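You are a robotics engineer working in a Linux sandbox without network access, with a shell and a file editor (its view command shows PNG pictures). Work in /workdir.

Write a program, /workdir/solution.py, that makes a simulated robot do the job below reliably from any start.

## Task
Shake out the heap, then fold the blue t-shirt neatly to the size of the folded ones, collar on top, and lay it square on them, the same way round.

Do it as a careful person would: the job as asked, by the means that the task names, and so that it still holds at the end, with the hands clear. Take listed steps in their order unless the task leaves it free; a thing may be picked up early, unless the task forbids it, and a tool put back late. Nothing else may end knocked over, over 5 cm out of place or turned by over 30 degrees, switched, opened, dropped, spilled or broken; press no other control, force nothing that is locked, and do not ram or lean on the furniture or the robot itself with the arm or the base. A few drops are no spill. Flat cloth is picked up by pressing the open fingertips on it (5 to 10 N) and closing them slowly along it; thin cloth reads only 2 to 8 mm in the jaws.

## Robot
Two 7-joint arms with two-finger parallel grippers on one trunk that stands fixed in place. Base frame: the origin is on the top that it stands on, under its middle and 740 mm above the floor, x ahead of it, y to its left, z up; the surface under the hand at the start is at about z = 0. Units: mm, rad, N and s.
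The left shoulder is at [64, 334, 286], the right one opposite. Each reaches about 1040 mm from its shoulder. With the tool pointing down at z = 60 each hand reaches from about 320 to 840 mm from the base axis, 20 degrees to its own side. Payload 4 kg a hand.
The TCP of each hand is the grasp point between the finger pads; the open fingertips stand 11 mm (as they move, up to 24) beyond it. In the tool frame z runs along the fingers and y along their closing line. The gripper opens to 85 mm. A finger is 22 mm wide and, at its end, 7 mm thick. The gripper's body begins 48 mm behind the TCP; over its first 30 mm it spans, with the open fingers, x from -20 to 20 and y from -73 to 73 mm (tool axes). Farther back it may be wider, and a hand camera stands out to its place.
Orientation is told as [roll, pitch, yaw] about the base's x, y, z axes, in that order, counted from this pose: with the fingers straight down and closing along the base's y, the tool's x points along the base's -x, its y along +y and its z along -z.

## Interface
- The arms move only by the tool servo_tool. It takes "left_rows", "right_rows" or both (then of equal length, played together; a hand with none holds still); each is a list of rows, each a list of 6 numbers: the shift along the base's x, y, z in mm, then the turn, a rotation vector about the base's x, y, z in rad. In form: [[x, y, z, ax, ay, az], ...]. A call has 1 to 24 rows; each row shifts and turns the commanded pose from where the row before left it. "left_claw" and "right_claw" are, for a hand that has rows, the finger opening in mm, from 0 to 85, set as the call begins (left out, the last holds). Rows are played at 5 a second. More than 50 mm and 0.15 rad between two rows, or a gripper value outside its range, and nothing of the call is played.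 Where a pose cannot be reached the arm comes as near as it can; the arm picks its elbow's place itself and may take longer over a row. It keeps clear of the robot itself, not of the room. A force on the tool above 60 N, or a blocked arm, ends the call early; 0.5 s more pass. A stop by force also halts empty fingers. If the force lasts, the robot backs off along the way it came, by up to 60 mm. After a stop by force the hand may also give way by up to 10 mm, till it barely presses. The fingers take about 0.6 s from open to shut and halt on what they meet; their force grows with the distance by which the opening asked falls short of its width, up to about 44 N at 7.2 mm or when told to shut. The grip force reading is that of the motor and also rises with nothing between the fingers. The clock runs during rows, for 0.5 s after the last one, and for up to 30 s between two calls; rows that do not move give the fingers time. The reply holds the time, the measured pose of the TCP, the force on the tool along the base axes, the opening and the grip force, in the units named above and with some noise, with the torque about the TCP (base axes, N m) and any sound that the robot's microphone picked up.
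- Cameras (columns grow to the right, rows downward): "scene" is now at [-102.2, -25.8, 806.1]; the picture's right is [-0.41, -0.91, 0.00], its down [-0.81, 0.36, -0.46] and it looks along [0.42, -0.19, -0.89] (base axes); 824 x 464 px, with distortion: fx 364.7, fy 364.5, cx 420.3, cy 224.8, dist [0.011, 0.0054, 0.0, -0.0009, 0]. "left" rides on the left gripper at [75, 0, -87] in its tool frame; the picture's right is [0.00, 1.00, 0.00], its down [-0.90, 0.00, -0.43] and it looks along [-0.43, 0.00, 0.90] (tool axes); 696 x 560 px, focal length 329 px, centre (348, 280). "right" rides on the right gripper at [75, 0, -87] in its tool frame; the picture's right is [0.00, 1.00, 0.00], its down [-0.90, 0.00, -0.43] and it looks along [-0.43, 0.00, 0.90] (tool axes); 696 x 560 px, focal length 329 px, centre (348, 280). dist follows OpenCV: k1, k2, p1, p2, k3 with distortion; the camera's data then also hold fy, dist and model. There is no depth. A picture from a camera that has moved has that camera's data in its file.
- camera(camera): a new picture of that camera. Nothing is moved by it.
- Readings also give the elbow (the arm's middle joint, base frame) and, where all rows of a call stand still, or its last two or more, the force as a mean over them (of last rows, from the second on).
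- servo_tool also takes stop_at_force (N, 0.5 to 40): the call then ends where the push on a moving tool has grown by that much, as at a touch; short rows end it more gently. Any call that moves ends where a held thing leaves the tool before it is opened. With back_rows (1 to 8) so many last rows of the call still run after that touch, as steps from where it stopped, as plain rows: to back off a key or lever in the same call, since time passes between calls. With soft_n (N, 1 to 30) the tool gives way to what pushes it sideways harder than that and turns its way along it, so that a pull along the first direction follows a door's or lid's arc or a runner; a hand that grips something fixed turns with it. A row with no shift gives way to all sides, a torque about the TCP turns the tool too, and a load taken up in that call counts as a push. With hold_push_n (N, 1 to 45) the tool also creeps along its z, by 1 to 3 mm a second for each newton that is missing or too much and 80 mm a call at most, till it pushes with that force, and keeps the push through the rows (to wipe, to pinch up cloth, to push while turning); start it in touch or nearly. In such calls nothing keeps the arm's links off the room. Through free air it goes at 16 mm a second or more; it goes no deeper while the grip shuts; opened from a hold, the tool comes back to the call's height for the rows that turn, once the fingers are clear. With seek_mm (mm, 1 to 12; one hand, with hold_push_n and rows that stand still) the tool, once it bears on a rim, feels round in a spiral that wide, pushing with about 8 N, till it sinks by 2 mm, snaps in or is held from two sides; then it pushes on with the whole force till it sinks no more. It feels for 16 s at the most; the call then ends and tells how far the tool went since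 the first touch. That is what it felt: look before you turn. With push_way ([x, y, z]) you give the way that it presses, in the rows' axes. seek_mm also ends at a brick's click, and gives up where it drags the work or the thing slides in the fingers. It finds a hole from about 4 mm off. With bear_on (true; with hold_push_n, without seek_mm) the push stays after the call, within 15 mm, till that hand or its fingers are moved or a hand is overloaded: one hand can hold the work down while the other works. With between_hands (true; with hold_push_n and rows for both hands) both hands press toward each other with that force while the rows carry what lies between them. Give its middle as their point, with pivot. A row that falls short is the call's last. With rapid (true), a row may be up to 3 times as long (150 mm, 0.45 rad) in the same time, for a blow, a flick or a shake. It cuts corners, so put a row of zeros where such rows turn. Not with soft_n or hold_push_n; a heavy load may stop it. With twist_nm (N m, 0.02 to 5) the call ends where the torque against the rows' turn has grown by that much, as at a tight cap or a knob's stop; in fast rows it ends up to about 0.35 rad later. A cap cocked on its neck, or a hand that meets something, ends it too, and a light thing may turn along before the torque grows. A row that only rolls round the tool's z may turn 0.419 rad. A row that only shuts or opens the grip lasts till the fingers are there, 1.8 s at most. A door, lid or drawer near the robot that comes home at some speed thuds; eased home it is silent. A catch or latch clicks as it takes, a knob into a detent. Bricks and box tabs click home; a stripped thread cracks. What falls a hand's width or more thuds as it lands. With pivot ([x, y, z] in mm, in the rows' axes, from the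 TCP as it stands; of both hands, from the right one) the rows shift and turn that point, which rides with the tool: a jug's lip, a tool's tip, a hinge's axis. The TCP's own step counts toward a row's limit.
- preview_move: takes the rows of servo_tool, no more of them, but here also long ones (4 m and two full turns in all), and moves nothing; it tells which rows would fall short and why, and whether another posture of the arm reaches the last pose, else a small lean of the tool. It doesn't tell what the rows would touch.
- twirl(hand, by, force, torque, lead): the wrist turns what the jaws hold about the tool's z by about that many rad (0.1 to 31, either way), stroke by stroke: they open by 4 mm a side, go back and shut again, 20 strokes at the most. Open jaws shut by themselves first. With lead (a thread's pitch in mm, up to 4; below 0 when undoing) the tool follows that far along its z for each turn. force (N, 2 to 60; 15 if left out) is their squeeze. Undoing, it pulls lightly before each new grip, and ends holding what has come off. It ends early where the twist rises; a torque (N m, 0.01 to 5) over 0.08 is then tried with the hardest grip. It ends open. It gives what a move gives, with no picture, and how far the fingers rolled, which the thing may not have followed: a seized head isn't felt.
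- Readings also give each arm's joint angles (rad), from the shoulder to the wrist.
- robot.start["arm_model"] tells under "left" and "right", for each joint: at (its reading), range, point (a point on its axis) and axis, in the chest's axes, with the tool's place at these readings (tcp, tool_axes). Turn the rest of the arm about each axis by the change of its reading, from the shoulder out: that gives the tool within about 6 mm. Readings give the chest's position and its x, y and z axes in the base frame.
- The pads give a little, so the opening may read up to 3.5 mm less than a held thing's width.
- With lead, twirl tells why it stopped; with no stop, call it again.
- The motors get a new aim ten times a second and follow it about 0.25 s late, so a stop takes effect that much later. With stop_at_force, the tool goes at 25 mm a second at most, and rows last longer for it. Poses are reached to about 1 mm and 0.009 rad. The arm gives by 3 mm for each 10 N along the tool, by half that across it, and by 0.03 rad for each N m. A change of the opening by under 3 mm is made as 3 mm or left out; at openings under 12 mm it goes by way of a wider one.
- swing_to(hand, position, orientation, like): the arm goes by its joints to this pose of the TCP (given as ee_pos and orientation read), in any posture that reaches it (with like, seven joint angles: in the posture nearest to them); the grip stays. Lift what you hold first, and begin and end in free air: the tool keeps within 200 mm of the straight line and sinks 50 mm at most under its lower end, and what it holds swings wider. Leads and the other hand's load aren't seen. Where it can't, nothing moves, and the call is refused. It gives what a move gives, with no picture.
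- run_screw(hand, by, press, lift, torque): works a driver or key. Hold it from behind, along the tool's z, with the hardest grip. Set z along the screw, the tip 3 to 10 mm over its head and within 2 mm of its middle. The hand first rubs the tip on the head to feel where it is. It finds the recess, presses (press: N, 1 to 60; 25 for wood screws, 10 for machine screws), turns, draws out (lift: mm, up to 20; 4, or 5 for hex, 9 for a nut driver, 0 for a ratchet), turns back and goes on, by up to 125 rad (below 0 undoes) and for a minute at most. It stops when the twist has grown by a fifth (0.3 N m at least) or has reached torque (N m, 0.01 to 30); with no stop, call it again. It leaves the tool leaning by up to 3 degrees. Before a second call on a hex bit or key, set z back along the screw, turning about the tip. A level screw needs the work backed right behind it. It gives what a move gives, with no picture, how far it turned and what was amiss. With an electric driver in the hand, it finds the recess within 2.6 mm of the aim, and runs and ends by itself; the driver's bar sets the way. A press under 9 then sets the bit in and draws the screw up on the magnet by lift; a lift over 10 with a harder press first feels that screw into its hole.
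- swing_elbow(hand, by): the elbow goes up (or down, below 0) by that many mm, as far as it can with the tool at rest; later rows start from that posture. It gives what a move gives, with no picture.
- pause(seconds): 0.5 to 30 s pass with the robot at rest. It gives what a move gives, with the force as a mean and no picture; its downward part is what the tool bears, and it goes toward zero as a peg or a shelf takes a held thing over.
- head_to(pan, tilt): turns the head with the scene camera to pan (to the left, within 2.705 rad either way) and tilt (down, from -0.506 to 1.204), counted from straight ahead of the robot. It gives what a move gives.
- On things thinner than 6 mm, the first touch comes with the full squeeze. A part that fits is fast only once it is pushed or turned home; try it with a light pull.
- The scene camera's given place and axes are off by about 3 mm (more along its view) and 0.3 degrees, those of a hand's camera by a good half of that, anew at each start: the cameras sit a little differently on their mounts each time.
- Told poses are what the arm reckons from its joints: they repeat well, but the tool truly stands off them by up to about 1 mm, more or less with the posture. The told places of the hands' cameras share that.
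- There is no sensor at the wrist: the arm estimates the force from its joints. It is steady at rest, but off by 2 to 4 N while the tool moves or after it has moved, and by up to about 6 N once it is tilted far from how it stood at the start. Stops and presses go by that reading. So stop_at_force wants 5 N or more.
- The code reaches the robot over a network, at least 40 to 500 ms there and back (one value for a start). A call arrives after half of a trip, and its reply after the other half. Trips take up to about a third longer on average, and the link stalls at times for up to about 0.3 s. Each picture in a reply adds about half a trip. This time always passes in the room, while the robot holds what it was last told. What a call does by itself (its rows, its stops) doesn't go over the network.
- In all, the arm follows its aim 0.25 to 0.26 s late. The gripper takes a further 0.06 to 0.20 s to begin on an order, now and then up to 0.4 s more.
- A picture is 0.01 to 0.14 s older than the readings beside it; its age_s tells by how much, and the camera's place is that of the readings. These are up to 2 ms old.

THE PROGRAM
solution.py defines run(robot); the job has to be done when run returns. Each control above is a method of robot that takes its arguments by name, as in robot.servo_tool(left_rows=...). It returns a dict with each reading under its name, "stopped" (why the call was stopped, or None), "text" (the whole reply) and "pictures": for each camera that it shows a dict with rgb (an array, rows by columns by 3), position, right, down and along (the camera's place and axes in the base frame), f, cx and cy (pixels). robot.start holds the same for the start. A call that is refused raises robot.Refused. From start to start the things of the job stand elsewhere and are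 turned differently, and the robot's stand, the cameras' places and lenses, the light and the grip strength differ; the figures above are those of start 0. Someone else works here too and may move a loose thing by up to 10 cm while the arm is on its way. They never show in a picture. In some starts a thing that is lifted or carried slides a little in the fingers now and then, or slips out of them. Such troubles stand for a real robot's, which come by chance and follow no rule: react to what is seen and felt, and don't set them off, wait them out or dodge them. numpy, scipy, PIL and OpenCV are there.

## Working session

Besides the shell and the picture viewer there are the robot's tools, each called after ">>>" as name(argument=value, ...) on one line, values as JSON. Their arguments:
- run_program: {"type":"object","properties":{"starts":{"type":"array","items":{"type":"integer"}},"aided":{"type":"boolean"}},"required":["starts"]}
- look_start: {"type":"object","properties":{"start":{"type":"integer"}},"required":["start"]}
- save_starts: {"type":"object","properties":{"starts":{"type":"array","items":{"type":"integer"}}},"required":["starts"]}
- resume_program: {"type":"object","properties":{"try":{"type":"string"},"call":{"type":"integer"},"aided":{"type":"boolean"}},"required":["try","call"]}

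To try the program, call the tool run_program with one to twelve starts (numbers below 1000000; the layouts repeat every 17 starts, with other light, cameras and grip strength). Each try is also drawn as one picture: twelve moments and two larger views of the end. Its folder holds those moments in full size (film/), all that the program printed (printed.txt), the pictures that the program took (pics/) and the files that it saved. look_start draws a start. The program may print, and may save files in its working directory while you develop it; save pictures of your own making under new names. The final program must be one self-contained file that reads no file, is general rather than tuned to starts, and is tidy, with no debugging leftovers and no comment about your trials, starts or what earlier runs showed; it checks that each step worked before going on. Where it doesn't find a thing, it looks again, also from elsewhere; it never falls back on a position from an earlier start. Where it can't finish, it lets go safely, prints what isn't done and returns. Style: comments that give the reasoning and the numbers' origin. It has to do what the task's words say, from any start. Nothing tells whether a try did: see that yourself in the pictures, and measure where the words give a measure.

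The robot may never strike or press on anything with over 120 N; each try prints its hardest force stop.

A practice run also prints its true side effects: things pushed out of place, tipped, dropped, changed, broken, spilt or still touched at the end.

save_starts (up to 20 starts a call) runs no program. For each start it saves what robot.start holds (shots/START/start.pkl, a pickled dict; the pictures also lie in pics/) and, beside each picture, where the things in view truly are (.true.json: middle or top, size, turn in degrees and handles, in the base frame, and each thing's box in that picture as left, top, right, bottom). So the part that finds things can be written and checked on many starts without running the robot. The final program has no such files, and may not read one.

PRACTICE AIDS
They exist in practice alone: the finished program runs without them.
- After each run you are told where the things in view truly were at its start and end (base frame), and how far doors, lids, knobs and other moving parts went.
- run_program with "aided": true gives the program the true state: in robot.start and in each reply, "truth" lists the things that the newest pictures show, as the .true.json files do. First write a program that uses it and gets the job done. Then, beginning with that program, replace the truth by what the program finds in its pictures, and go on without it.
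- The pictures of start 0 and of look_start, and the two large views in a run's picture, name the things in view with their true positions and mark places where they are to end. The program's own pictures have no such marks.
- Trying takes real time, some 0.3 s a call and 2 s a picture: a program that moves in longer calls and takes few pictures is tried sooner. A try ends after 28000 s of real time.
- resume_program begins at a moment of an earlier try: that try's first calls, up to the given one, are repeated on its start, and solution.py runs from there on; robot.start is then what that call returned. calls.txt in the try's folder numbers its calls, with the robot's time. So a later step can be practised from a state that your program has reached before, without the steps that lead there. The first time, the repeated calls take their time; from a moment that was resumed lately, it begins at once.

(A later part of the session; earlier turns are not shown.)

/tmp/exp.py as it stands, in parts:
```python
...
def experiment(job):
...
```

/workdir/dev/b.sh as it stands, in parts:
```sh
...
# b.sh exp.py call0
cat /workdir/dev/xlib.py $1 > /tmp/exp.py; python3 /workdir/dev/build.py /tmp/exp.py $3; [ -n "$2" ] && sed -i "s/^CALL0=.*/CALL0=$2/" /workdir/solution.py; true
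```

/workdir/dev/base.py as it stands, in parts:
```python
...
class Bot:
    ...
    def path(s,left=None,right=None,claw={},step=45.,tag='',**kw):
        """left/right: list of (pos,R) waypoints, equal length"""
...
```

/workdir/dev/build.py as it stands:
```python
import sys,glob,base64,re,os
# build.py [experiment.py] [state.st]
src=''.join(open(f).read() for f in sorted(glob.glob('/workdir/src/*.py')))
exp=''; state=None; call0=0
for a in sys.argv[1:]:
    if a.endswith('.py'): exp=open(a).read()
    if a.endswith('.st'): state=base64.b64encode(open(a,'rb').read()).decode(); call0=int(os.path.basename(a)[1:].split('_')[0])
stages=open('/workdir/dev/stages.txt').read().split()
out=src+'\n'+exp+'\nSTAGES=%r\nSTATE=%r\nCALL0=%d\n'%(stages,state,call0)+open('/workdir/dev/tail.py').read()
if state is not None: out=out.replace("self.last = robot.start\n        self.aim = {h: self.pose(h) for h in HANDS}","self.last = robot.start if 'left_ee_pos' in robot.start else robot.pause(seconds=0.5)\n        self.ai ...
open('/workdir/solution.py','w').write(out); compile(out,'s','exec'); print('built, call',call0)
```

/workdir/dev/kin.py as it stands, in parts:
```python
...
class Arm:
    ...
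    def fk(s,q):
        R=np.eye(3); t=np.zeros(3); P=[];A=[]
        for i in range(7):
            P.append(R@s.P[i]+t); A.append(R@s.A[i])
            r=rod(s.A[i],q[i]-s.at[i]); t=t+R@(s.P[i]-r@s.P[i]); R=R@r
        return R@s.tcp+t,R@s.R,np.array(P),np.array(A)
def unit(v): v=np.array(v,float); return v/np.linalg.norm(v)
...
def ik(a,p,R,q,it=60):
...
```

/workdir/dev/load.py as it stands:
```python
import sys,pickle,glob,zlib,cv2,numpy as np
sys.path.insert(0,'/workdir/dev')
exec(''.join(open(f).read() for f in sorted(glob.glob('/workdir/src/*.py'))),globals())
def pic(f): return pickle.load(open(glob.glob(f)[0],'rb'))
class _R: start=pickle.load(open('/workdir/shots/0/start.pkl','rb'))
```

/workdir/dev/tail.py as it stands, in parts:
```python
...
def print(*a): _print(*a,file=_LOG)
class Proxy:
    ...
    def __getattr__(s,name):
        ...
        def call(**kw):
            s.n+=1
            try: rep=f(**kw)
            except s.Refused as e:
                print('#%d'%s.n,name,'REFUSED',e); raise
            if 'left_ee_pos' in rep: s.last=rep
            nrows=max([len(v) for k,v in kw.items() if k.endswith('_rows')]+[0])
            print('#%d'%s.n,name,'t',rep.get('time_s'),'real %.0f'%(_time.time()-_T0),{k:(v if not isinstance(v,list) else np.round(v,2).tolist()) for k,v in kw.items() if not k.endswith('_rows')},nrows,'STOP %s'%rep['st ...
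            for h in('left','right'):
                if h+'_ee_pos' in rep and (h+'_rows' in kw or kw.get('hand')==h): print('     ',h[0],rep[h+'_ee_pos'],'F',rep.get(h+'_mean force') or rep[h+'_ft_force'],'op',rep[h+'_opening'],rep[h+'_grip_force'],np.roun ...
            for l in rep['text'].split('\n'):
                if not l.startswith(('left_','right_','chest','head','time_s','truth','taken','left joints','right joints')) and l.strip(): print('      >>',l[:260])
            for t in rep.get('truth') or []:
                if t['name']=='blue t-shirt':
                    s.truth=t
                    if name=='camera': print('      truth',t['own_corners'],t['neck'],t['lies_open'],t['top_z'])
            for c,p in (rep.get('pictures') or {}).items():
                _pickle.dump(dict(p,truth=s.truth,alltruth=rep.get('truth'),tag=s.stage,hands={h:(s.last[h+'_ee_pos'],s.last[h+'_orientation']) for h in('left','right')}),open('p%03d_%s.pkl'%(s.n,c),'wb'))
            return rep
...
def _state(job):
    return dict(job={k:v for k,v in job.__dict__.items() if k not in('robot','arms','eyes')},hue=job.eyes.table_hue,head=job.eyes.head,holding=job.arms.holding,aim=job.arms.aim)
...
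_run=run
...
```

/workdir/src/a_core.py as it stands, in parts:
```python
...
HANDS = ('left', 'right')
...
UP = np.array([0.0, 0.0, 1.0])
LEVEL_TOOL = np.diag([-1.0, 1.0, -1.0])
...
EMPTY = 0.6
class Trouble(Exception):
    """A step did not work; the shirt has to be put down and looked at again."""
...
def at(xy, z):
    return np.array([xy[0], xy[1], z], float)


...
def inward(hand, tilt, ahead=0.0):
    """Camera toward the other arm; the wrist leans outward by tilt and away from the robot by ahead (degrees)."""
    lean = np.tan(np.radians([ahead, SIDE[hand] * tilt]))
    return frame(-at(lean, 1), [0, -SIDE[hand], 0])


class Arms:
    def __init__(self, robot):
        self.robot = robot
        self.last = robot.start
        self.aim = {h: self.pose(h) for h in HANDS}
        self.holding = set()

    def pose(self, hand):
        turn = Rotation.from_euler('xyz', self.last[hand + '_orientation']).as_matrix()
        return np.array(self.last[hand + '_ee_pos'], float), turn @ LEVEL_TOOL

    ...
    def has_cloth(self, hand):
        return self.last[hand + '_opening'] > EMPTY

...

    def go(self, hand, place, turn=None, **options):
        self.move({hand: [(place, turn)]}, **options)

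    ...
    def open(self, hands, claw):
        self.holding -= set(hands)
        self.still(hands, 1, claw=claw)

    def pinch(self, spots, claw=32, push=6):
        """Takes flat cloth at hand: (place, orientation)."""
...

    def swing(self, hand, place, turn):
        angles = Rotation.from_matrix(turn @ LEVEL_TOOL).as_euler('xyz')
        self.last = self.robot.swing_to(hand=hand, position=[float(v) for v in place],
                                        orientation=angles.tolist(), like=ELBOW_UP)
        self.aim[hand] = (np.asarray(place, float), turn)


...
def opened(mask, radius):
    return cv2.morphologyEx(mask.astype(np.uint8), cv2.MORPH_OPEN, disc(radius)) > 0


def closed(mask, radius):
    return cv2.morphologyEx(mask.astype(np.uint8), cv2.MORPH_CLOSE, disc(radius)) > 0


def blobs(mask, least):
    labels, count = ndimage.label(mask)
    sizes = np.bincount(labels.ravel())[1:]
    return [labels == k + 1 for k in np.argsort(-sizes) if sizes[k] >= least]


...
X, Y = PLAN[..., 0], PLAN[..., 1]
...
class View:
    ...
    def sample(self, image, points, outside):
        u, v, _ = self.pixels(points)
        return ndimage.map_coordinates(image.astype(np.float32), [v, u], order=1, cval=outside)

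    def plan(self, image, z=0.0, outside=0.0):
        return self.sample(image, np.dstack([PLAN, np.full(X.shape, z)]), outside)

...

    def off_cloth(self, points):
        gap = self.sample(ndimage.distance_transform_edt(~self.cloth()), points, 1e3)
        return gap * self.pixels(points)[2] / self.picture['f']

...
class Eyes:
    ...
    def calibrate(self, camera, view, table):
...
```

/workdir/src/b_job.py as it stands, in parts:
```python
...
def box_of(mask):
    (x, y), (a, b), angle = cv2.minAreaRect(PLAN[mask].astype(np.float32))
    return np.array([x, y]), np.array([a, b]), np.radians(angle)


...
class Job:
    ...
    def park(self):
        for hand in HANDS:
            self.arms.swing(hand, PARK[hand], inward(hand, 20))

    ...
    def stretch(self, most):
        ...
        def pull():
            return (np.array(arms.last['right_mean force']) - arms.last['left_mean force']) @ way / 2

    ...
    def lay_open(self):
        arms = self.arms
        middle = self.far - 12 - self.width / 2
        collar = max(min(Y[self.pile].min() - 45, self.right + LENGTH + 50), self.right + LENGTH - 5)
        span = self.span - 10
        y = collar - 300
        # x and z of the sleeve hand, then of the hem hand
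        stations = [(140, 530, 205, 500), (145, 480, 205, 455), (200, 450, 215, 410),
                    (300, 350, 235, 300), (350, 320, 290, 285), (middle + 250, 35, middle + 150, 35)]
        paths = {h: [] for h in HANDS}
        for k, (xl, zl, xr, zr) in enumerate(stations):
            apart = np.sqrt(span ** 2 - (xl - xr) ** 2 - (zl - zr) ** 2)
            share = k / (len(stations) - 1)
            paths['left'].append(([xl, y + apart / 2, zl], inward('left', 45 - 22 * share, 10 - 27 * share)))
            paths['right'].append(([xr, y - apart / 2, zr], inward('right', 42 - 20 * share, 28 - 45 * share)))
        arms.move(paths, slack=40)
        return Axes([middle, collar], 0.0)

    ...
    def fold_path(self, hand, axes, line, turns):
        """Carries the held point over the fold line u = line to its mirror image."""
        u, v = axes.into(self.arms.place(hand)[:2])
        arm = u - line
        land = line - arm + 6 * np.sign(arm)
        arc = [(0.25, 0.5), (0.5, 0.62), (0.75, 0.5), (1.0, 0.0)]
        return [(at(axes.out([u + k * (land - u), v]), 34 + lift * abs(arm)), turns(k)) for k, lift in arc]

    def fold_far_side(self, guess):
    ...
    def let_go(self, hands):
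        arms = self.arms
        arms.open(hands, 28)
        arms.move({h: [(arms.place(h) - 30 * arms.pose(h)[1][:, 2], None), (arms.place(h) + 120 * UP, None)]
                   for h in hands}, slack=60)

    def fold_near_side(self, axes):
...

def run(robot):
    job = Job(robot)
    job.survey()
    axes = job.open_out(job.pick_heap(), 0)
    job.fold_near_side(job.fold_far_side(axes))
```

View /tmp/a.png

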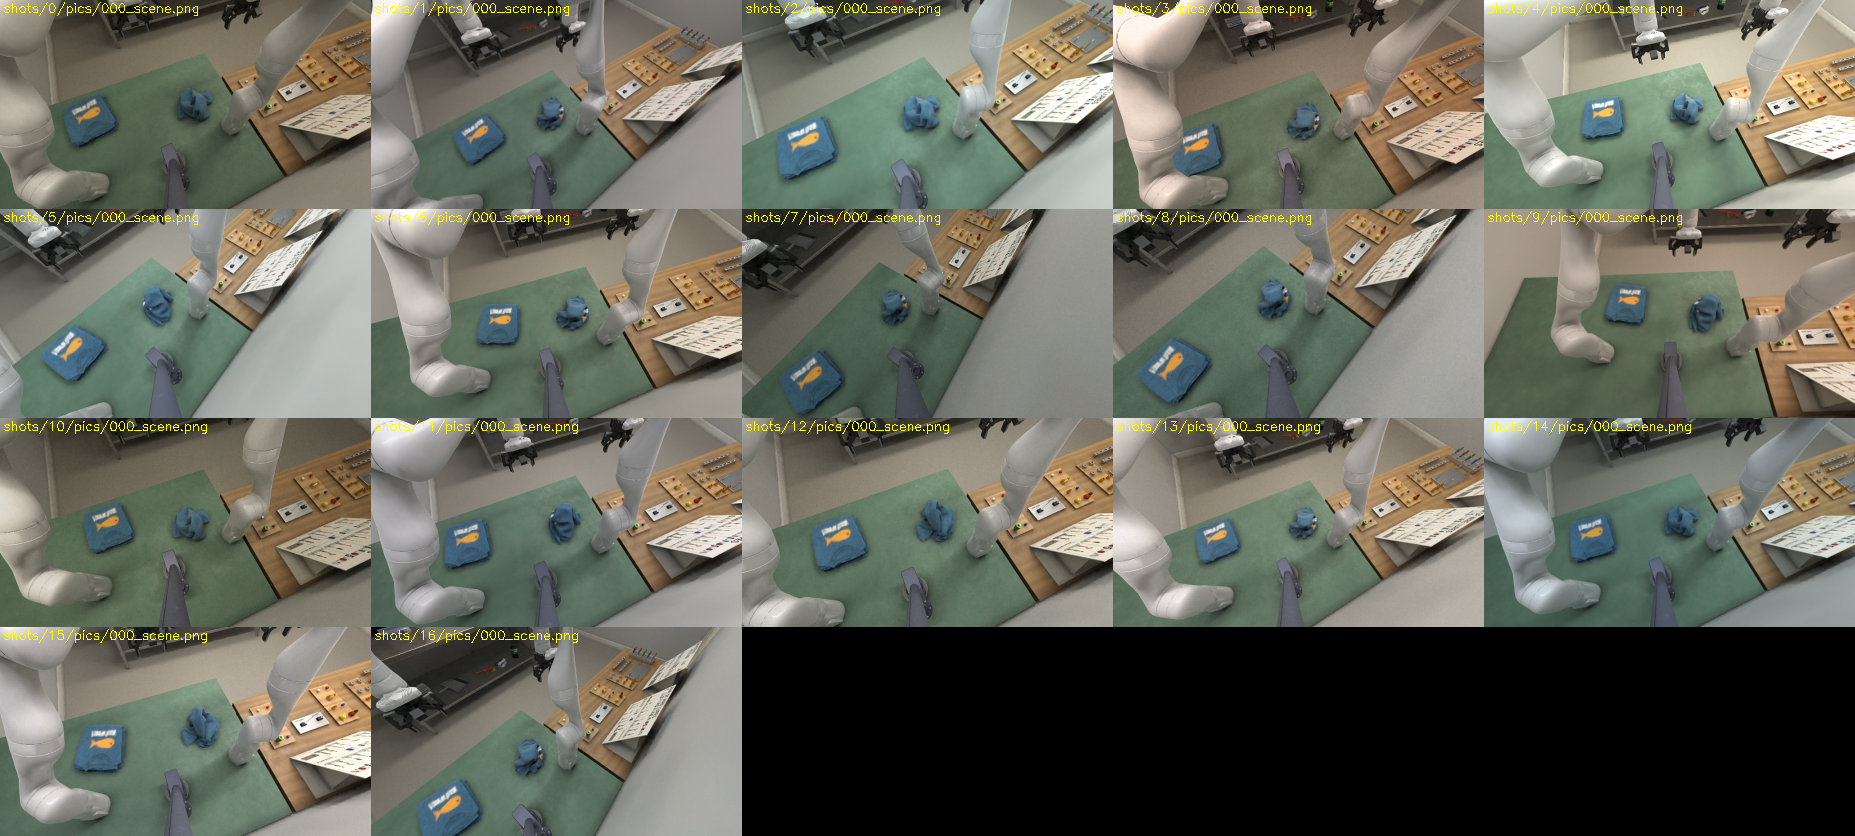

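```bash
cd /workdir && cat > /tmp/t.py <<'E'
exec(open('/workdir/dev/load.py').read())
for s in range(17):
    st=pickle.load(open(f'/workdir/shots/{s}/start.pkl','rb'))
    v=View(st['pictures']['scene']); e=Eyes(None); e.calibrate('scene',v,(X>120)&(X<480)&(Y>-100)&(Y<100))
    top=blobs(opened(v.plan(v.table)>0.5,3),5000)[0]
    far=np.percentile(np.where(top,X,-1e3).max(0)[top.any(0)],70); right=np.percentile(np.where(top,Y,1e3).min(1)[top.any(1)],30)
    b=ndimage.binary_fill_holes(closed(opened(v.plan(v.blue,30,-1)>0,2),2))&(Y>0)
    p=blobs(b,2000)[0]; c,sz,a=box_of(p)
    print(s,far,right,c.round(),sz.round(),round((np.degrees(a)+45)%90-45),'ymin',Y[p].min(),'xmin',X[p].min(),'room',Y[p].min()-right)
E
python3 /tmp/t.py
```

```text
0 558.0 -428.0 [375. 305.] [252. 225.] 7 ymin 184.0 xmin 248.0 room 612.0
1 560.0 -430.0 [347. 191.] [252. 218.] 7 ymin 72.0 xmin 222.0 room 502.0
2 564.0 -434.0 [385. 293.] [223. 255.] -6 ymin 184.0 xmin 250.0 room 618.0
3 498.0 -388.0 [266. 370.] [216. 248.] 0 ymin 262.0 xmin 142.0 room 650.0
4 552.0 -422.0 [320. 261.] [223. 251.] -6 ymin 154.0 xmin 188.0 room 576.0
5 564.0 -428.0 [377. 249.] [256. 221.] 9 ymin 126.0 xmin 250.0 room 554.0
6 550.0 -434.0 [307. 184.] [224. 244.] -18 ymin 64.0 xmin 164.0 room 498.0
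7 550.0 -426.0 [322. 305.] [226. 248.] -13 ymin 186.0 xmin 182.0 room 612.0
8 548.0 -436.0 [312. 310.] [255. 219.] 11 ymin 186.0 xmin 186.0 room 622.0
9 554.0 -428.0 [328. 230.] [221. 251.] -8 ymin 120.0 xmin 194.0 room 548.0
10 508.0 -374.0 [330. 243.] [254. 220.] 2 ymin 130.0 xmin 206.0 room 504.0
11 550.0 -428.0 [337. 307.] [223. 251.] -5 ymin 198.0 xmin 206.0 room 626.0
12 556.0 -434.0 [344. 232.] [248. 220.] 0 ymin 122.0 xmin 220.0 room 556.0
13 554.0 -432.0 [368. 287.] [222. 252.] 0 ymin 176.0 xmin 242.0 room 608.0
14 554.0 -434.0 [328. 261.] [222. 249.] -4 ymin 156.0 xmin 200.0 room 590.0
15 562.0 -436.0 [322. 273.] [226. 245.] -18 ymin 150.0 xmin 178.0 room 586.0
16 558.0 -422.0 [324. 212.] [224. 254.] -9 ymin 98.0 xmin 186.0 room 520.0
```

```bash
cd /workdir && cat > /tmp/t.py <<'E'
import sys,re,ast; sys.path.insert(0,'/workdir/dev')
from kin import *
st=pickle.load(open('/workdir/shots/0/start.pkl','rb')); A={'l':Arm(st,'left'),'r':Arm(st,'right')}
np.set_printoptions(precision=1,suppress=True,linewidth=200)
def swivel(a,q):
    t,R,P,_=a.fk(q); S,E,W=P[1],P[3],P[5]; n=unit(W-S); up=unit(np.array([0,0,1.])-n*n[2]); side=np.cross(up,n)
    return np.degrees(np.arctan2((E-S)@side,(E-S)@up)),np.linalg.norm(W-S),E
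prev={}
for l in open('/workdir/runs/019_start5/log.txt'):
    if l.startswith('=='): print(l.strip())
    m=re.match(r'\s+([lr]) (\[.*?\]) F .* (\[.*\])$',l)
    if m:
        h=m[1]; q=np.array(ast.literal_eval(m[3])); a=A[h]
        if h in prev and np.abs(prev[h]-q).max()<0.15: continue
        sw,d,E=swivel(a,q); pred=''
        if h in prev:
            t0,R0_,_,_=a.fk(prev[h]); t1,R1,_,_=a.fk(q); qq=prev[h]; rv=Rot.from_matrix(R1@R0_.T).as_rotvec()
            for k in np.linspace(0,1,20)[1:]: qq,e=ik(a,t0+k*(t1-t0),Rot.from_rotvec(k*rv).as_matrix()@R0_,qq)
            pred='pred %.0f'%swivel(a,qq)[0]
        prev[h]=q
        if h=='r': print(h,m[2],q,'swivel %.0f dist %.0f'%(sw,d),pred)
E
python3 /tmp/t.py
```

```text
== survey @0 []
r [470.2, -479.7, 330.1] [-0.8  0.5 -0.5  1.3 -0.1  1.6  2. ] swivel -16 dist 587 
== pick_heap @6 []
== take_lowest @13 ['left']
r [529.1, -279.3, 519.4] [-0.9  0.7 -0.7  1.2 -1.   1.7  1.8] swivel -28 dist 608 pred -30
r [368.9, -279.1, 519.0] [-1.2  0.4 -0.7  1.7 -1.   1.9  2.1] swivel -17 dist 489 pred -19
r [355.5, -4.3, 193.2] [-0.8  1.7 -1.4  2.3 -1.3 -0.   3.1] swivel -90 dist 311 pred -54
r [455.7, -17.4, 524.5] [-0.8  0.7 -1.4  1.7 -1.   0.9  1.8] swivel -48 dist 488 pred -48
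== hand_over @24 ['left', np.float64(292.0)]
r [399.2, -101.5, 619.4] [-1.6  0.4 -1.9  1.7 -1.   1.1  1.5] swivel -36 dist 488 pred -36
r [400.4, -40.3, 799.6] [-2.   0.2 -2.4  1.2 -0.8  1.1  0.8] swivel -18 dist 608 pred -19
== take_lowest @29 ['right']
== hand_over @39 ['right', np.float64(496.0)]
r [399.4, -284.0, 581.2] [-1.9  0.5 -1.9  1.5 -0.5  1.4  1.3] swivel -49 dist 540 pred -48
r [376.2, -343.7, 610.0] [-1.9  0.6 -1.8  1.4 -0.5  1.6  1.2] swivel -58 dist 563 pred -58
r [500.3, -310.3, 419.8] [-1.2  1.1 -1.4  1.4 -0.4  1.4  1.6] swivel -67 dist 563 pred -70
== take_lowest @44 ['left']
r [529.8, -280.4, 343.6] [-1.1  1.3 -1.4  1.5 -0.3  1.2  1.7] swivel -74 dist 539 pred -70
r [369.5, -280.8, 343.8] [-1.5  1.2 -1.4  2.  -0.3  1.1  1.8] swivel -69 dist 403 pred -71
r [405.7, -171.8, 305.8] [-1.2  1.3 -1.4  2.1 -0.4  0.8  1.9] swivel -73 dist 373 pred -74
r [405.4, -38.7, 329.6] [-0.9  1.3 -1.5  2.1 -0.5  0.3  1.9] swivel -77 dist 373 pred -76
== lay_diagonal @54 [np.float64(488.0)]
r [418.9, -345.4, 500.0] [-1.3  0.7 -1.5  1.2 -0.2  1.7  1.4] swivel -58 dist 607 pred -57
r [199.4, -434.2, 359.9] [-1.9  0.8 -1.6  1.7  0.   1.8  1.6] swivel -60 dist 488 pred -58
r [250.0, -434.4, 260.4] [-1.9  0.9 -1.6  1.9  0.2  1.5  1.7] swivel -63 dist 432 pred -62
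r [476.7, -434.8, 41.1] [-1.2  1.4 -1.1  1.5  0.5  1.1  1.7] swivel -63 dist 540 pred -64
r [476.7, -485.0, 129.7] [-1.3  1.3 -1.2  1.4  0.4  1.4  1.7] swivel -65 dist 563 pred -63
r [470.2, -479.8, 330.7] [-0.8  0.5 -0.4  1.3 -0.1  1.6  2. ] swivel -13 dist 588 pred -54
== take_tips @64 ['left']
r [477.0, 88.0, 130.4] [ 0.5  0.8 -0.4  1.4  0.1  0.8  0.8] swivel -17 dist 565 pred -16
r [477.2, 88.1, 27.4] [ 0.5  0.9 -0.3  1.5  0.1  0.6  0.8] swivel -14 dist 542 pred -15
r [477.3, 88.8, 147.7] [ 0.5  0.7 -0.4  1.4  0.1  0.9  0.8] swivel -16 dist 565 pred -15
r [401.2, -38.7, 797.8] [-0.4 -0.2 -0.3  1.2 -1.2  1.3  0.9] swivel 12 dist 609 pred 11
== take_lowest @73 ['right']
== lay_diagonal @84 [np.float64(584.0)]
r [420.7, -389.8, 497.5] [-1.   0.4 -0.4  1.2 -0.7  2.   1.9] swivel -12 dist 609 pred -6
r [200.5, -350.9, 358.5] [-1.2  0.1 -0.3  1.9 -0.3  1.9  2.3] swivel -2 dist 435 pred -3
r [250.4, -351.1, 258.1] [-1.2  0.2 -0.3  2.1 -0.4  1.4  2.6] swivel -4 dist 376 pred -4
r [477.4, -351.6, 37.7] [-0.8  1.  -0.4  1.7 -0.5  0.9  2.4] swivel -20 dist 490 pred -18
r [478.2, -400.2, 125.9] [-0.8  0.8 -0.3  1.6 -0.4  1.2  2.4] swivel -13 dist 517 pred -16
r [470.6, -480.2, 330.3] [-0.8  0.5 -0.4  1.3 -0.1  1.6  2. ] swivel -13 dist 588 pred -7
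== take_tips @94 ['right']
r [471.8, -341.2, 129.5] [-0.5  0.5 -0.4  1.9 -0.1  0.8  1.8] swivel -12 dist 435 pred -13
r [471.7, -341.0, 29.1] [-0.5  0.8 -0.4  1.9 -0.   0.5  1.8] swivel -17 dist 435 pred -15
r [470.8, -341.8, 148.0] [-0.5  0.5 -0.5  1.8 -0.1  0.9  1.7] swivel -15 dist 463 pred -15
== hold_side @101 []
r [400.0, -300.7, 538.8] [-1.   0.3 -0.6  1.2 -0.7  2.   1.7] swivel -14 dist 608 pred -14
== lay_open @110 []
r [230.3, -379.9, 502.7] [-1.4  1.  -2.2  1.4  0.   2.   0.5] swivel -101 dist 564 pred -71
r [321.8, -378.2, 428.1] [-1.3  1.1 -2.1  1.4  0.3  1.9  0.6] swivel -100 dist 564 pred -99
```

```bash
cd /workdir && python3 - <<'E'
import re
s=open('src/a_core.py').read()
a=s.index('class Arms:'); b=s.index('    def go(self')
new='''def lean_table():
    angle, around = np.meshgrid(np.radians(np.arange(0, 80, 1.5)), np.radians(np.arange(0, 360, 15)), indexing='ij')
    return Rotation.from_rotvec((angle[..., None] * np.dstack([np.cos(around), np.sin(around), 0 * around])).reshape(-1, 3))


LEANS = lean_table().as_matrix()


class Arms:
    def __init__(self, robot):
        self.robot = robot
        self.last = robot.start
        self.aim = {h: self.pose(h) for h in HANDS}
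        self.holding = set()
        model = robot.start['arm_model']
        self.shoulder = {h: np.add(model[h]['point'][1], robot.start['chest position']) for h in HANDS}
        chain = model['left']['point'][1::2] + [model['left']['tcp']]
        self.links = np.linalg.norm(np.diff(chain, axis=0), axis=1)

    def pose(self, hand):
        turn = Rotation.from_euler('xyz', self.last[hand + '_orientation']).as_matrix()
        return np.array(self.last[hand + '_ee_pos'], float), turn @ LEVEL_TOOL

    def place(self, hand):
        return self.pose(hand)[0]

    def has_cloth(self, hand):
        return self.last[hand + '_opening'] > EMPTY

    def check_hold(self):
        for hand in self.holding:
            if not self.has_cloth(hand):
                raise Trouble(f'the cloth left the {hand} hand')

    def reachable(self, hand, place, turns):
        """The first of these orientations in which the arm gets to the place with its elbow up."""
        upper, fore, tool = self.links
        fingers = turns[:, :, 2]
        line = place - tool * fingers - self.shoulder[hand]
        reach = np.linalg.norm(line, axis=1, keepdims=True)
        along = line / reach
        up = UP - along * along[:, 2:]
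        up /= np.linalg.norm(up, axis=1, keepdims=True)
        part = (reach ** 2 + upper ** 2 - fore ** 2) / (2 * reach)
        forearm = (line - part * along - np.sqrt(np.maximum(upper ** 2 - part ** 2, 0)) * up) / fore
        fits = (reach[:, 0] > 295) & (reach[:, 0] < 705) & ((forearm * fingers).sum(1) > np.cos(1.92))
        if not fits.any():
            raise Trouble(f'{place.round()} is out of the {hand} arm\\'s reach')
        return turns[np.argmax(fits)]

    def commanded(self, hand):
        (p, r), (q, s) = self.pose(hand), self.aim[hand]
        near = np.linalg.norm(p - q) < 5 and Rotation.from_matrix(r @ s.T).magnitude() < 0.03
        return (q, s) if near else (p, r)

    def move(self, paths, claw=None, step=45.0, slack=15.0, **options):
        poses = subdivide({h: [self.commanded(h)] + path for h, path in paths.items()}, step)
        poses = {h: line[:1] + [(p, self.reachable(h, p, r @ LEANS)) for p, r in line[1:]] for h, line in poses.items()}
        poses = subdivide(poses, step + 1, 0.148)
        if claw is not None:
            options.update({hand + '_claw': claw for hand in paths})
        for first in range(0, len(next(iter(poses.values()))) - 1, 24):
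            parts = {h: line[first:first + 25] for h, line in poses.items()}
            rows = {h + '_rows': [between(a, b).tolist() for a, b in zip(part, part[1:])] for h, part in parts.items()}
            self.last = self.robot.servo_tool(**rows, **options)
            self.aim.update({h: part[-1] for h, part in parts.items()})
            if self.last['stopped']:
                raise Trouble(f'a move was stopped: {self.last["stopped"]}')
            self.check_hold()
            for hand in paths:
                if np.linalg.norm(self.place(hand) - self.aim[hand][0]) > slack:
                    raise Trouble(f'the {hand} hand fell short of {self.aim[hand][0].round()}')

'''
helpers='''def between(a, b):
    return np.r_[b[0] - a[0], Rotation.from_matrix(b[1] @ a[1].T).as_rotvec()]


def subdivide(paths, step, turn=0.13):
    """Cuts the hands' paths into equally many rows. A pose without an orientation keeps the one before."""
    lines = {hand: path[:1] for hand, path in paths.items()}
    for poses in list(zip(*paths.values()))[1:]:
        legs = {}
        for hand, (p, r) in zip(paths, poses):
            legs[hand] = between(lines[hand][-1], (np.asarray(p, float), lines[hand][-1][1] if r is None else r))
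        count = max(max(np.linalg.norm(d[:3]) / step, np.linalg.norm(d[3:]) / turn) for d in legs.values())
        count = max(1, int(np.ceil(count)))
        for hand, leg in legs.items():
            p, r = lines[hand][-1]
            lines[hand] += [(p + k * leg[:3], Rotation.from_rotvec(k * leg[3:]).as_matrix() @ r)
                            for k in np.arange(1, count + 1) / count]
    return lines


'''
s=s[:a]+helpers+new+s[b:]
s=s.replace('''    def swing(self, hand, place, turn):
        angles''','''    def swing(self, hand, place, turn):
        turn = self.reachable(hand, place, turn @ LEANS)
        angles''')
s=s.replace('''    def off_cloth(self, points):
        gap = self.sample(ndimage.distance_transform_edt(~self.cloth()), points, 1e3)
''','''    def hanging(self):
        """The cloth that comes into the picture from above."""
        cloth = self.cloth()
        top = np.zeros_like(cloth)
        top[:3] = cloth[:3]
        return ndimage.binary_propagation(top, mask=cloth)

    def off(self, mask, points):
        gap = self.sample(ndimage.distance_transform_edt(~mask), points, 1e3)
''')
open('src/a_core.py','w').write(s)

s=open('src/b_job.py').read()
s=s.replace("arms.move(paths, slack=40)\n        return Axes","arms.move(paths)\n        return Axes")
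open('src/b_job.py','w').write(s)

# multi-state resume
open('dev/build.py','w').write('''import sys,glob,base64,re,os
# build.py [experiment.py] [state.st ...]
src=''.join(open(f).read() for f in sorted(glob.glob('/workdir/src/*.py')))
exp=''; states=[]
for a in sys.argv[1:]:
    if a.endswith('.py'): exp+=open(a).read()
    if a.endswith('.st'):
        n=int(os.path.basename(a)[1:].split('_')[0]); t=0; d=os.path.dirname(a)
        for l in open(d+'/log.txt'):
            m=re.match(r'#(\\d+) \\w+ t ([\\d.]+)',l)
            if m and int(m[1])<=n: t=float(m[2])
        states.append((t,n,int(d.split('start')[1]),base64.b64encode(open(a,'rb').read()).decode())); print(a,t,n)
stages=open('/workdir/dev/stages.txt').read().split()
import pickle
st=pickle.load(open('/workdir/shots/0/start.pkl','rb'))
out=src+'\\n'+exp+'\\nSTAGES=%r\\nSTATES=%r\\nMODEL=%r\\n'%(stages,states,{k:st[k] for k in('arm_model','chest position')})+open('/workdir/dev/tail.py').read()
open('/workdir/solution.py','w').write(out); compile(out,'s','exec'); print('built')
''')
s=open('dev/tail.py').read()
a=s.index('def run(robot):')
s=s[:a]+'''def run(robot):
    global START
    r=Proxy(robot,0); job=None
    try:
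        if not STATES and 'experiment' not in globals(): _run(r)
        else:
            st={}
            if STATES:
                first=robot.start
                if 'left_ee_pos' not in first: first=r.pause(seconds=0.5)
                r.start=r.last=dict(first,**MODEL)
                def miss(s):
                    aim=_pickle.loads(_zlib.decompress(_b64.b64decode(s[3])))['aim']
                    return abs(s[0]-first['time_s'])+sum(np.abs(aim[h][0]-first[h+'_ee_pos']).sum() for h in HANDS)/10
                t,n,START,blob=min(STATES,key=miss); r.n+=n; print('resumed',t,n,START,first['time_s'])
                st=_pickle.loads(_zlib.decompress(_b64.b64decode(blob)))
            job=Job(r)
            if st: job.__dict__.update(st['job']); job.eyes.table_hue=st['hue']; job.eyes.head=st['head']; job.arms.holding=st['holding']; job.arms.aim=st['aim']
            experiment(job,*st.get('args',()))
    except Exception:
        print(_tb.format_exc()); _print(_tb.format_exc()[-300:])
    if job is not None: open('s%03d_end.st'%r.n,'wb').write(_zlib.compress(_pickle.dumps(dict(_state(job),args=(),kw={}))))
    _print('calls',r.n,'t',r.last.get('time_s'),'real %.0f'%(_time.time()-_T0))
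'''
open('dev/tail.py','w').write(s)
E
cat > dev/fake.py <<'E'
# kinematic stand-in for the robot: checks reach along the rows
exec(open('/workdir/dev/load.py').read())
import kin
np.set_printoptions(precision=1,suppress=True,linewidth=200)
class Fake:
    Refused=RuntimeError
    def __init__(s,start=0):
        s.start=pickle.load(open(f'/workdir/shots/{start}/start.pkl','rb')); s.A={h:kin.Arm(s.start,h) for h in HANDS}
        s.q={h:np.array(s.start[h+'_joint angles']) for h in HANDS}; s.t=0; s.verbose=True
    def rep(s):
        r={'stopped':None,'time_s':s.t}
        for h in HANDS:
            t,R,_,_=s.A[h].fk(s.q[h]); r[h+'_ee_pos']=t; r[h+'_orientation']=Rotation.from_matrix(R@LEVEL_TOOL).as_euler('xyz'); r[h+'_opening']=3; r[h+'_mean force']=[0,0,0]
        return r
    def swivel(s,h):
        t,R,P,_=s.A[h].fk(s.q[h]); S,E,W=P[1],P[3],P[5]; n=unit(W-S); up=unit(UP-n*n[2])
        return np.degrees(np.arctan2((E-S)@np.cross(up,n),(E-S)@up))
    def gap(s):
        pts={}
        for h in HANDS:
            t,R,P,_=s.A[h].fk(s.q[h]); pts[h]=np.concatenate([np.linspace(P[0],P[1],5),np.linspace(P[1],P[3],10),np.linspace(P[3],P[5],10),np.linspace(P[5],t-70*R[:,2],8),[t+R@[75,0,-87]]])
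        return np.linalg.norm(pts['left'][:,None]-pts['right'][None],axis=2).min()
    def servo_tool(s,**k):
        hs=[h for h in HANDS if h+'_rows' in k]; n=len(k[hs[0]+'_rows']); s.t+=0.2*n+0.8; assert n<=24
        pose={h:s.A[h].fk(s.q[h])[:2] for h in hs}; worst={h:0 for h in hs}; lim={h:np.zeros(7) for h in hs}; gap=1e3
        for i in range(n):
            for h in hs:
                row=np.array(k[h+'_rows'][i]); f=3 if k.get('rapid') else 1
                assert np.linalg.norm(row[:3])<=50*f and np.linalg.norm(row[3:])<=0.15*f,row
                pose[h]=(pose[h][0]+row[:3],Rotation.from_rotvec(row[3:]).as_matrix()@pose[h][1])
                s.q[h],e=kin.ik(s.A[h],*pose[h],s.q[h]); worst[h]=max(worst[h],e); lim[h]=np.maximum(lim[h],np.abs(s.q[h])/s.A[h].rng[:,1])
            gap=min(gap,s.gap())
        for h in hs:
            bad=worst[h]>0.01 or lim[h].max()>0.985 or gap<125
            if s.verbose or bad: print('  ',h[0],n,pose[h][0].round(),'fingers',(pose[h][1][:,2]*100).round(),'q',s.q[h],'sw %.0f gap %.0f'%(s.swivel(h),gap),'LIMIT %s e %.2f'%(np.flatnonzero(lim[h]>0.985)+1,worst[h]) if bad else '')
        return s.rep()
    def swing_to(s,hand,position,orientation,like):
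        R=Rotation.from_euler('xyz',orientation).as_matrix()@LEVEL_TOOL; rg=np.random.default_rng(0); out=[]
        for i in range(12):
            q,e=kin.ik(s.A[hand],np.array(position),R,np.array(like)+(i>0)*rg.normal(0,0.6,7))
            if e<1e-3: out.append(q)
        s.q[hand]=min(out,key=lambda q:np.linalg.norm(q-like)); s.t+=3
        if s.verbose: print('   swing',hand[0],np.round(position),s.q[hand],'sw %.0f'%s.swivel(hand))
        return s.rep()
    def pause(s,seconds): return s.rep()
    def head_to(s,**k): return s.rep()
def load_state(job,f):
    st=pickle.loads(zlib.decompress(open(glob.glob(f)[0],'rb').read())); job.__dict__.update(st['job']); job.eyes.table_hue=st['hue']; return st
E
cat > /tmp/t.py <<'E'
exec(open('/workdir/dev/fake.py').read())
for f in ('019_start6/s129*','019_start12/s084*'):
    job=Job(Fake()); load_state(job,'/workdir/runs/'+f); job.park(); a=job.arms
    a.move({'left': [([400, 10, 570], inward('left', 50))],'right': [([400, -340, 540], inward('right', 50))]})
    ax=job.lay_open()
    a.move({h: job.fold_path(h, ax, 106, lambda k: inward(h, 23, -17 + 34 * k)) for h in HANDS}); job.let_go(HANDS)
    spots={'left':ax.out([-220,130]),'right':ax.out([-148,463])}
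    turns = {'left': inward('left', 15), 'right': inward('right', 30)}
    a.move({h: [(at(spots[h], 130), turns[h])] for h in HANDS}, claw=32)
    a.pinch({h: (spots[h], turns[h]) for h in HANDS})
    a.move({h: job.fold_path(h, ax, -106, lambda k: inward(h, 25, -15 * k)) for h in HANDS})
E
python3 /tmp/t.py
```

```text
   swing l [470. 330. 330.] [-0.6  0.3 -0.5  1.5 -0.2  1.4  1.7] sw 11
   swing r [ 470. -480.  330.] [-0.8  0.5 -0.4  1.3 -0.1  1.6  2. ] sw -14
   l 10 [400.  10. 570.] fingers [  0. -77. -64.] q [-0.3  0.1 -0.7  1.2 -0.7  1.5  1.2] sw 9 gap 386 
   r 10 [ 400. -340.  540.] fingers [ 28.  73. -62.] q [-1.2  0.1 -0.5  1.4 -0.9  1.9  2. ] sw -4 gap 386 
   l 24 [417. -68. 263.] fingers [ 20. -44. -88.] q [-1.7 -0.5 -2.   1.8 -1.   1.   1.7] sw -32 gap 205 
   r 24 [ 349. -454.  235.] fingers [ 15.  42. -89.] q [-1.2  0.3 -0.4  2.  -0.4  1.2  2.5] sw -8 gap 205 
   l 8 [684. -70.  35.] fingers [ 27. -38. -89.] q [-2.3 -1.2 -2.3  1.2 -1.4  0.9  1.9] sw -43 gap 322 
   r 8 [ 584. -452.   35.] fingers [ 27.  36. -89.] q [-0.7  0.9 -0.4  1.7 -0.3  0.6  2.4] sw -18 gap 322 
   l 10 [402. -70.  34.] fingers [-27. -38. -89.] q [-2.2 -1.  -2.4  1.6 -1.2  1.3  1.8] sw -36 gap 317 
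   r 10 [ 502. -452.   34.] fingers [-27.  38. -89.] q [-0.5  1.  -0.1  1.3 -0.1  1.2  2. ] sw -7 gap 317 
   l 1 [402. -70.  34.] fingers [-27. -38. -89.] q [-2.2 -1.  -2.4  1.6 -1.2  1.3  1.8] sw -36 gap 324 
   r 1 [ 502. -452.   34.] fingers [-27.  38. -89.] q [-0.5  1.  -0.1  1.3 -0.1  1.2  2. ] sw -7 gap 324 
   l 4 [402. -70. 154.] fingers [-27. -38. -89.] q [-2.1 -0.8 -2.3  1.5 -1.1  1.4  1.6] sw -35 gap 324 
   r 4 [ 502. -452.  154.] fingers [-27.  38. -89.] q [-0.5  0.8 -0.1  1.3 -0.1  1.5  1.9] sw -7 gap 324 
   l 5 [214. -91. 130.] fingers [  0. -26. -97.] q [-1.3 -0.6 -2.1  2.  -1.   0.8  1.4] sw -33 gap 247 
   r 5 [ 286. -424.  130.] fingers [  0.  50. -87.] q [-1.   0.4 -0.2  2.2 -0.3  0.9  2.6] sw -7 gap 247 
   l 5 [214. -91.  26.] fingers [  0. -26. -97.] q [-1.5 -0.8 -2.3  2.1 -1.4  0.7  1.7] sw -32 gap 244 
   r 5 [ 286. -424.   26.] fingers [  0.  50. -87.] q [-1.   0.7 -0.2  2.2 -0.3  0.6  2.7] sw -10 gap 244 
   l 3 [214. -91.  26.] fingers [  0. -26. -97.] q [-1.5 -0.8 -2.3  2.1 -1.4  0.7  1.7] sw -32 gap 245 
   r 3 [ 286. -424.   26.] fingers [  0.  50. -87.] q [-1.   0.7 -0.2  2.2 -0.3  0.6  2.7] sw -10 gap 245 
   l 3 [214. -91.  26.] fingers [  0. -26. -97.] q [-1.5 -0.8 -2.3  2.1 -1.4  0.7  1.7] sw -32 gap 245 
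   r 3 [ 286. -424.   26.] fingers [  0.  50. -87.] q [-1.   0.7 -0.2  2.2 -0.3  0.6  2.7] sw -10 gap 245 
   l 8 [436. -91.  34.] fingers [ 24. -41. -88.] q [-1.9 -0.9 -2.3  1.9 -1.7  0.7  2.3] sw -36 gap 267 
   r 8 [ 364. -424.   34.] fingers [ 24.  41. -88.] q [-1.1  0.7 -0.5  2.3 -0.5  0.3  2.9] sw -19 gap 267 
   swing l [470. 330. 330.] [-0.6  0.3 -0.5  1.5 -0.2  1.4  1.7] sw 11
   swing r [ 470. -480.  330.] [-0.8  0.5 -0.4  1.3 -0.1  1.6  2. ] sw -14
   l 10 [400.  10. 570.] fingers [  0. -77. -64.] q [-0.3  0.1 -0.7  1.2 -0.7  1.5  1.2] sw 9 gap 386 
   r 10 [ 400. -340.  540.] fingers [ 28.  73. -62.] q [-1.2  0.1 -0.5  1.4 -0.9  1.9  2. ] sw -4 gap 386 
   l 24 [519. -26. 178.] fingers [ 23. -41. -88.] q [-2.1 -0.7 -2.2  1.7 -1.2  1.   2. ] sw -35 gap 212 
   r 24 [ 439. -412.  160.] fingers [ 20.  40. -90.] q [-0.9  0.5 -0.5  2.  -0.3  0.8  2.4] sw -14 gap 212 
   l 5 [688. -27.  35.] fingers [ 27. -38. -89.] q [-2.4 -1.1 -2.3  1.3 -1.4  0.9  2.1] sw -42 gap 324 
   r 5 [ 588. -411.   35.] fingers [ 27.  36. -89.] q [-0.7  0.9 -0.4  1.7 -0.3  0.5  2.3] sw -19 gap 324 
   l 10 [406. -27.  34.] fingers [-27. -38. -89.] q [-2.2 -1.  -2.4  1.7 -1.2  1.3  1.9] sw -36 gap 319 
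   r 10 [ 506. -411.   34.] fingers [-27.  38. -89.] q [-0.4  1.  -0.2  1.4 -0.1  1.2  1.9] sw -9 gap 319 
   l 1 [406. -27.  34.] fingers [-27. -38. -89.] q [-2.2 -1.  -2.4  1.7 -1.2  1.3  1.9] sw -36 gap 325 
   r 1 [ 506. -411.   34.] fingers [-27.  38. -89.] q [-0.4  1.  -0.2  1.4 -0.1  1.2  1.9] sw -9 gap 325 
   l 4 [406. -27. 154.] fingers [-27. -38. -89.] q [-2.2 -0.8 -2.3  1.6 -1.   1.4  1.7] sw -35 gap 325 
   r 4 [ 506. -411.  154.] fingers [-27.  38. -89.] q [-0.5  0.8 -0.2  1.3 -0.2  1.4  1.9] sw -8 gap 325 
   l 5 [218. -49. 130.] fingers [  0. -26. -97.] q [-1.4 -0.6 -2.1  2.1 -1.   0.8  1.5] sw -31 gap 272 
   r 5 [ 290. -382.  130.] fingers [  0.  50. -87.] q [-1.   0.4 -0.3  2.2 -0.4  0.9  2.5] sw -8 gap 272 
   l 5 [218. -49.  26.] fingers [  0. -26. -97.] q [-1.6 -0.8 -2.3  2.2 -1.5  0.7  1.9] sw -30 gap 272 
   r 5 [ 290. -382.   26.] fingers [  0.  50. -87.] q [-1.   0.7 -0.3  2.3 -0.4  0.5  2.7] sw -13 gap 272 
   l 3 [218. -49.  26.] fingers [  0. -26. -97.] q [-1.6 -0.8 -2.3  2.2 -1.5  0.7  1.9] sw -30 gap 272 
   r 3 [ 290. -382.   26.] fingers [  0.  50. -87.] q [-1.   0.7 -0.3  2.3 -0.4  0.5  2.7] sw -13 gap 272 
   l 3 [218. -49.  26.] fingers [  0. -26. -97.] q [-1.6 -0.8 -2.3  2.2 -1.5  0.7  1.9] sw -30 gap 272 
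   r 3 [ 290. -382.   26.] fingers [  0.  50. -87.] q [-1.   0.7 -0.3  2.3 -0.4  0.5  2.7] sw -13 gap 272 
   l 8 [440. -49.  34.] fingers [ 24. -41. -88.] q [-1.9 -0.9 -2.3  2.  -1.8  0.8  2.5] sw -36 gap 272 
   r 8 [ 368. -382.   34.] fingers [ 21.  41. -89.] q [-1.   0.7 -0.5  2.3 -0.5  0.2  2.8] sw -21 gap 272 
```

```bash
cd /workdir && sed -i 's/span = self.span - 10/span = self.span - 28/; s/y = collar - 300/y = collar - 295/' src/b_job.py && cat > dev/x6.py <<'E'
def experiment(job):
    job.fold_near_side(job.fold_far_side(job.lay_open()))
E
python3 dev/build.py dev/x6.py runs/019_start6/s129_lay_open.st runs/019_start12/s084_lay_open.st runs/019_start5/s110_lay_open.st
```

```text
runs/019_start6/s129_lay_open.st 224.6 129
runs/019_start12/s084_lay_open.st 141.9 84
runs/019_start5/s110_lay_open.st 194.6 110
built
```

>>> resume_program(try="runs/019_start6", call=129, aided=true)

```text
start 6: the program ran to its end; ended at 266 s after 20 calls; force stops 0; side effects: shop tee on the floor; picture: runs/020_start6/film.png
truly, at the start (base frame, mm): blue t-shirt middle [234.0, -219.0, 36.0], its own corners (two of the hem, then the upper outer ends) [[312.0, -222.0, 2.0], [232.0, -244.0, 5.0], [232.0, -120.0, 1.0], [295.0, -290.0, 2.0]], the middle of its top edge [148.0, -165.0, 5.0], 17% lying open; white bead middle [245.0, -540.0, 23.0], turned 90.0 degrees; lure parts board middle [150.0, -570.0, 14.0], turned 90.0 degrees
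truly, at the end (base frame, mm): blue t-shirt middle [597.0, -372.0, -724.0], its own corners (two of the hem, then the upper outer ends) [[476.0, -514.0, -738.0], [658.0, -591.0, -738.0], [741.0, -326.0, -724.0], [559.0, -317.0, -739.0]], the middle of its top edge [537.0, -167.0, -726.0], 41% lying open; folded blue t-shirt middle [315.0, 194.0, 31.0], turned 74.0 degrees; white bead middle [245.0, -540.0, 23.0], turned 90.0 degrees; folded blue t-shirt middle [305.0, 194.0, 10.0], turned 72.0 degrees; red bead middle [245.0, -600.0, 23.0], turned 90.0 degrees; lure propeller middle [183.0, -570.0, 26.0], turned 90.0 degrees
calls 149 t 265.4 real 1115
```

>>> resume_program(try="runs/019_start12", call=84, aided=true)

```text
start 12: the program ran to its end; ended at 159 s after 9 calls; force stops 0; side effects: shop tee on the floor; picture: runs/021_start12/film.png
truly, at the start (base frame, mm): blue t-shirt middle [257.0, -214.0, 36.0], its own corners (two of the hem, then the upper outer ends) [[262.0, -288.0, 1.0], [232.0, -242.0, 2.0], [247.0, -114.0, 1.0], [326.0, -259.0, 5.0]], the middle of its top edge [265.0, -181.0, 52.0], 17% lying open; white bead middle [245.0, -540.0, 23.0], turned 90.0 degrees; red bead middle [245.0, -600.0, 23.0], turned 90.0 degrees; lure propeller middle [183.0, -570.0, 26.0], turned 90.0 degrees; lure parts board middle [150.0, -570.0, 14.0], turned 90.0 degrees; striped lure body middle [57.0, -540.0, 36.0], turned 90.0 degrees
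truly, at the end (base frame, mm): blue t-shirt middle [573.0, -150.0, -662.0], its own corners (two of the hem, then the upper outer ends) [[545.0, -336.0, -738.0], [588.0, -352.0, -696.0], [707.0, -97.0, -548.0], [502.0, 5.0, -734.0]], the middle of its top edge [544.0, 42.0, -630.0], 35% lying open; folded blue t-shirt middle [348.0, 243.0, 31.0], turned 93.0 degrees; folded blue t-shirt middle [338.0, 237.0, 10.0], turned 90.0 degrees
             ~^^^^^^^^^^^^^
  File "solution.py", line 638, in fold_near_side
    shirt = self.shirt_plan(view) & (Y > self.right + 6)
            ~~~~~~~~~~~~~~~^^^^^^
  File "solution.py", line 399, in shirt_plan
    raise Trouble('the shirt is not seen')
<run_path>.Trouble: the shirt is not seen

calls 93 t 158.5 real 680
```

```bash
cd /workdir; ls runs | tail -3; ls -la --time-style=full-iso runs/02*/log.txt
```

```text
019_start6
020_start6
021_start12
-rw-r--r-- 1 agent agent 5176 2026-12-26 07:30:29.942165061 +0000 runs/020_start6/log.txt
-rw-r--r-- 1 agent agent 2938 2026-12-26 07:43:32.202193652 +0000 runs/021_start12/log.txt
```

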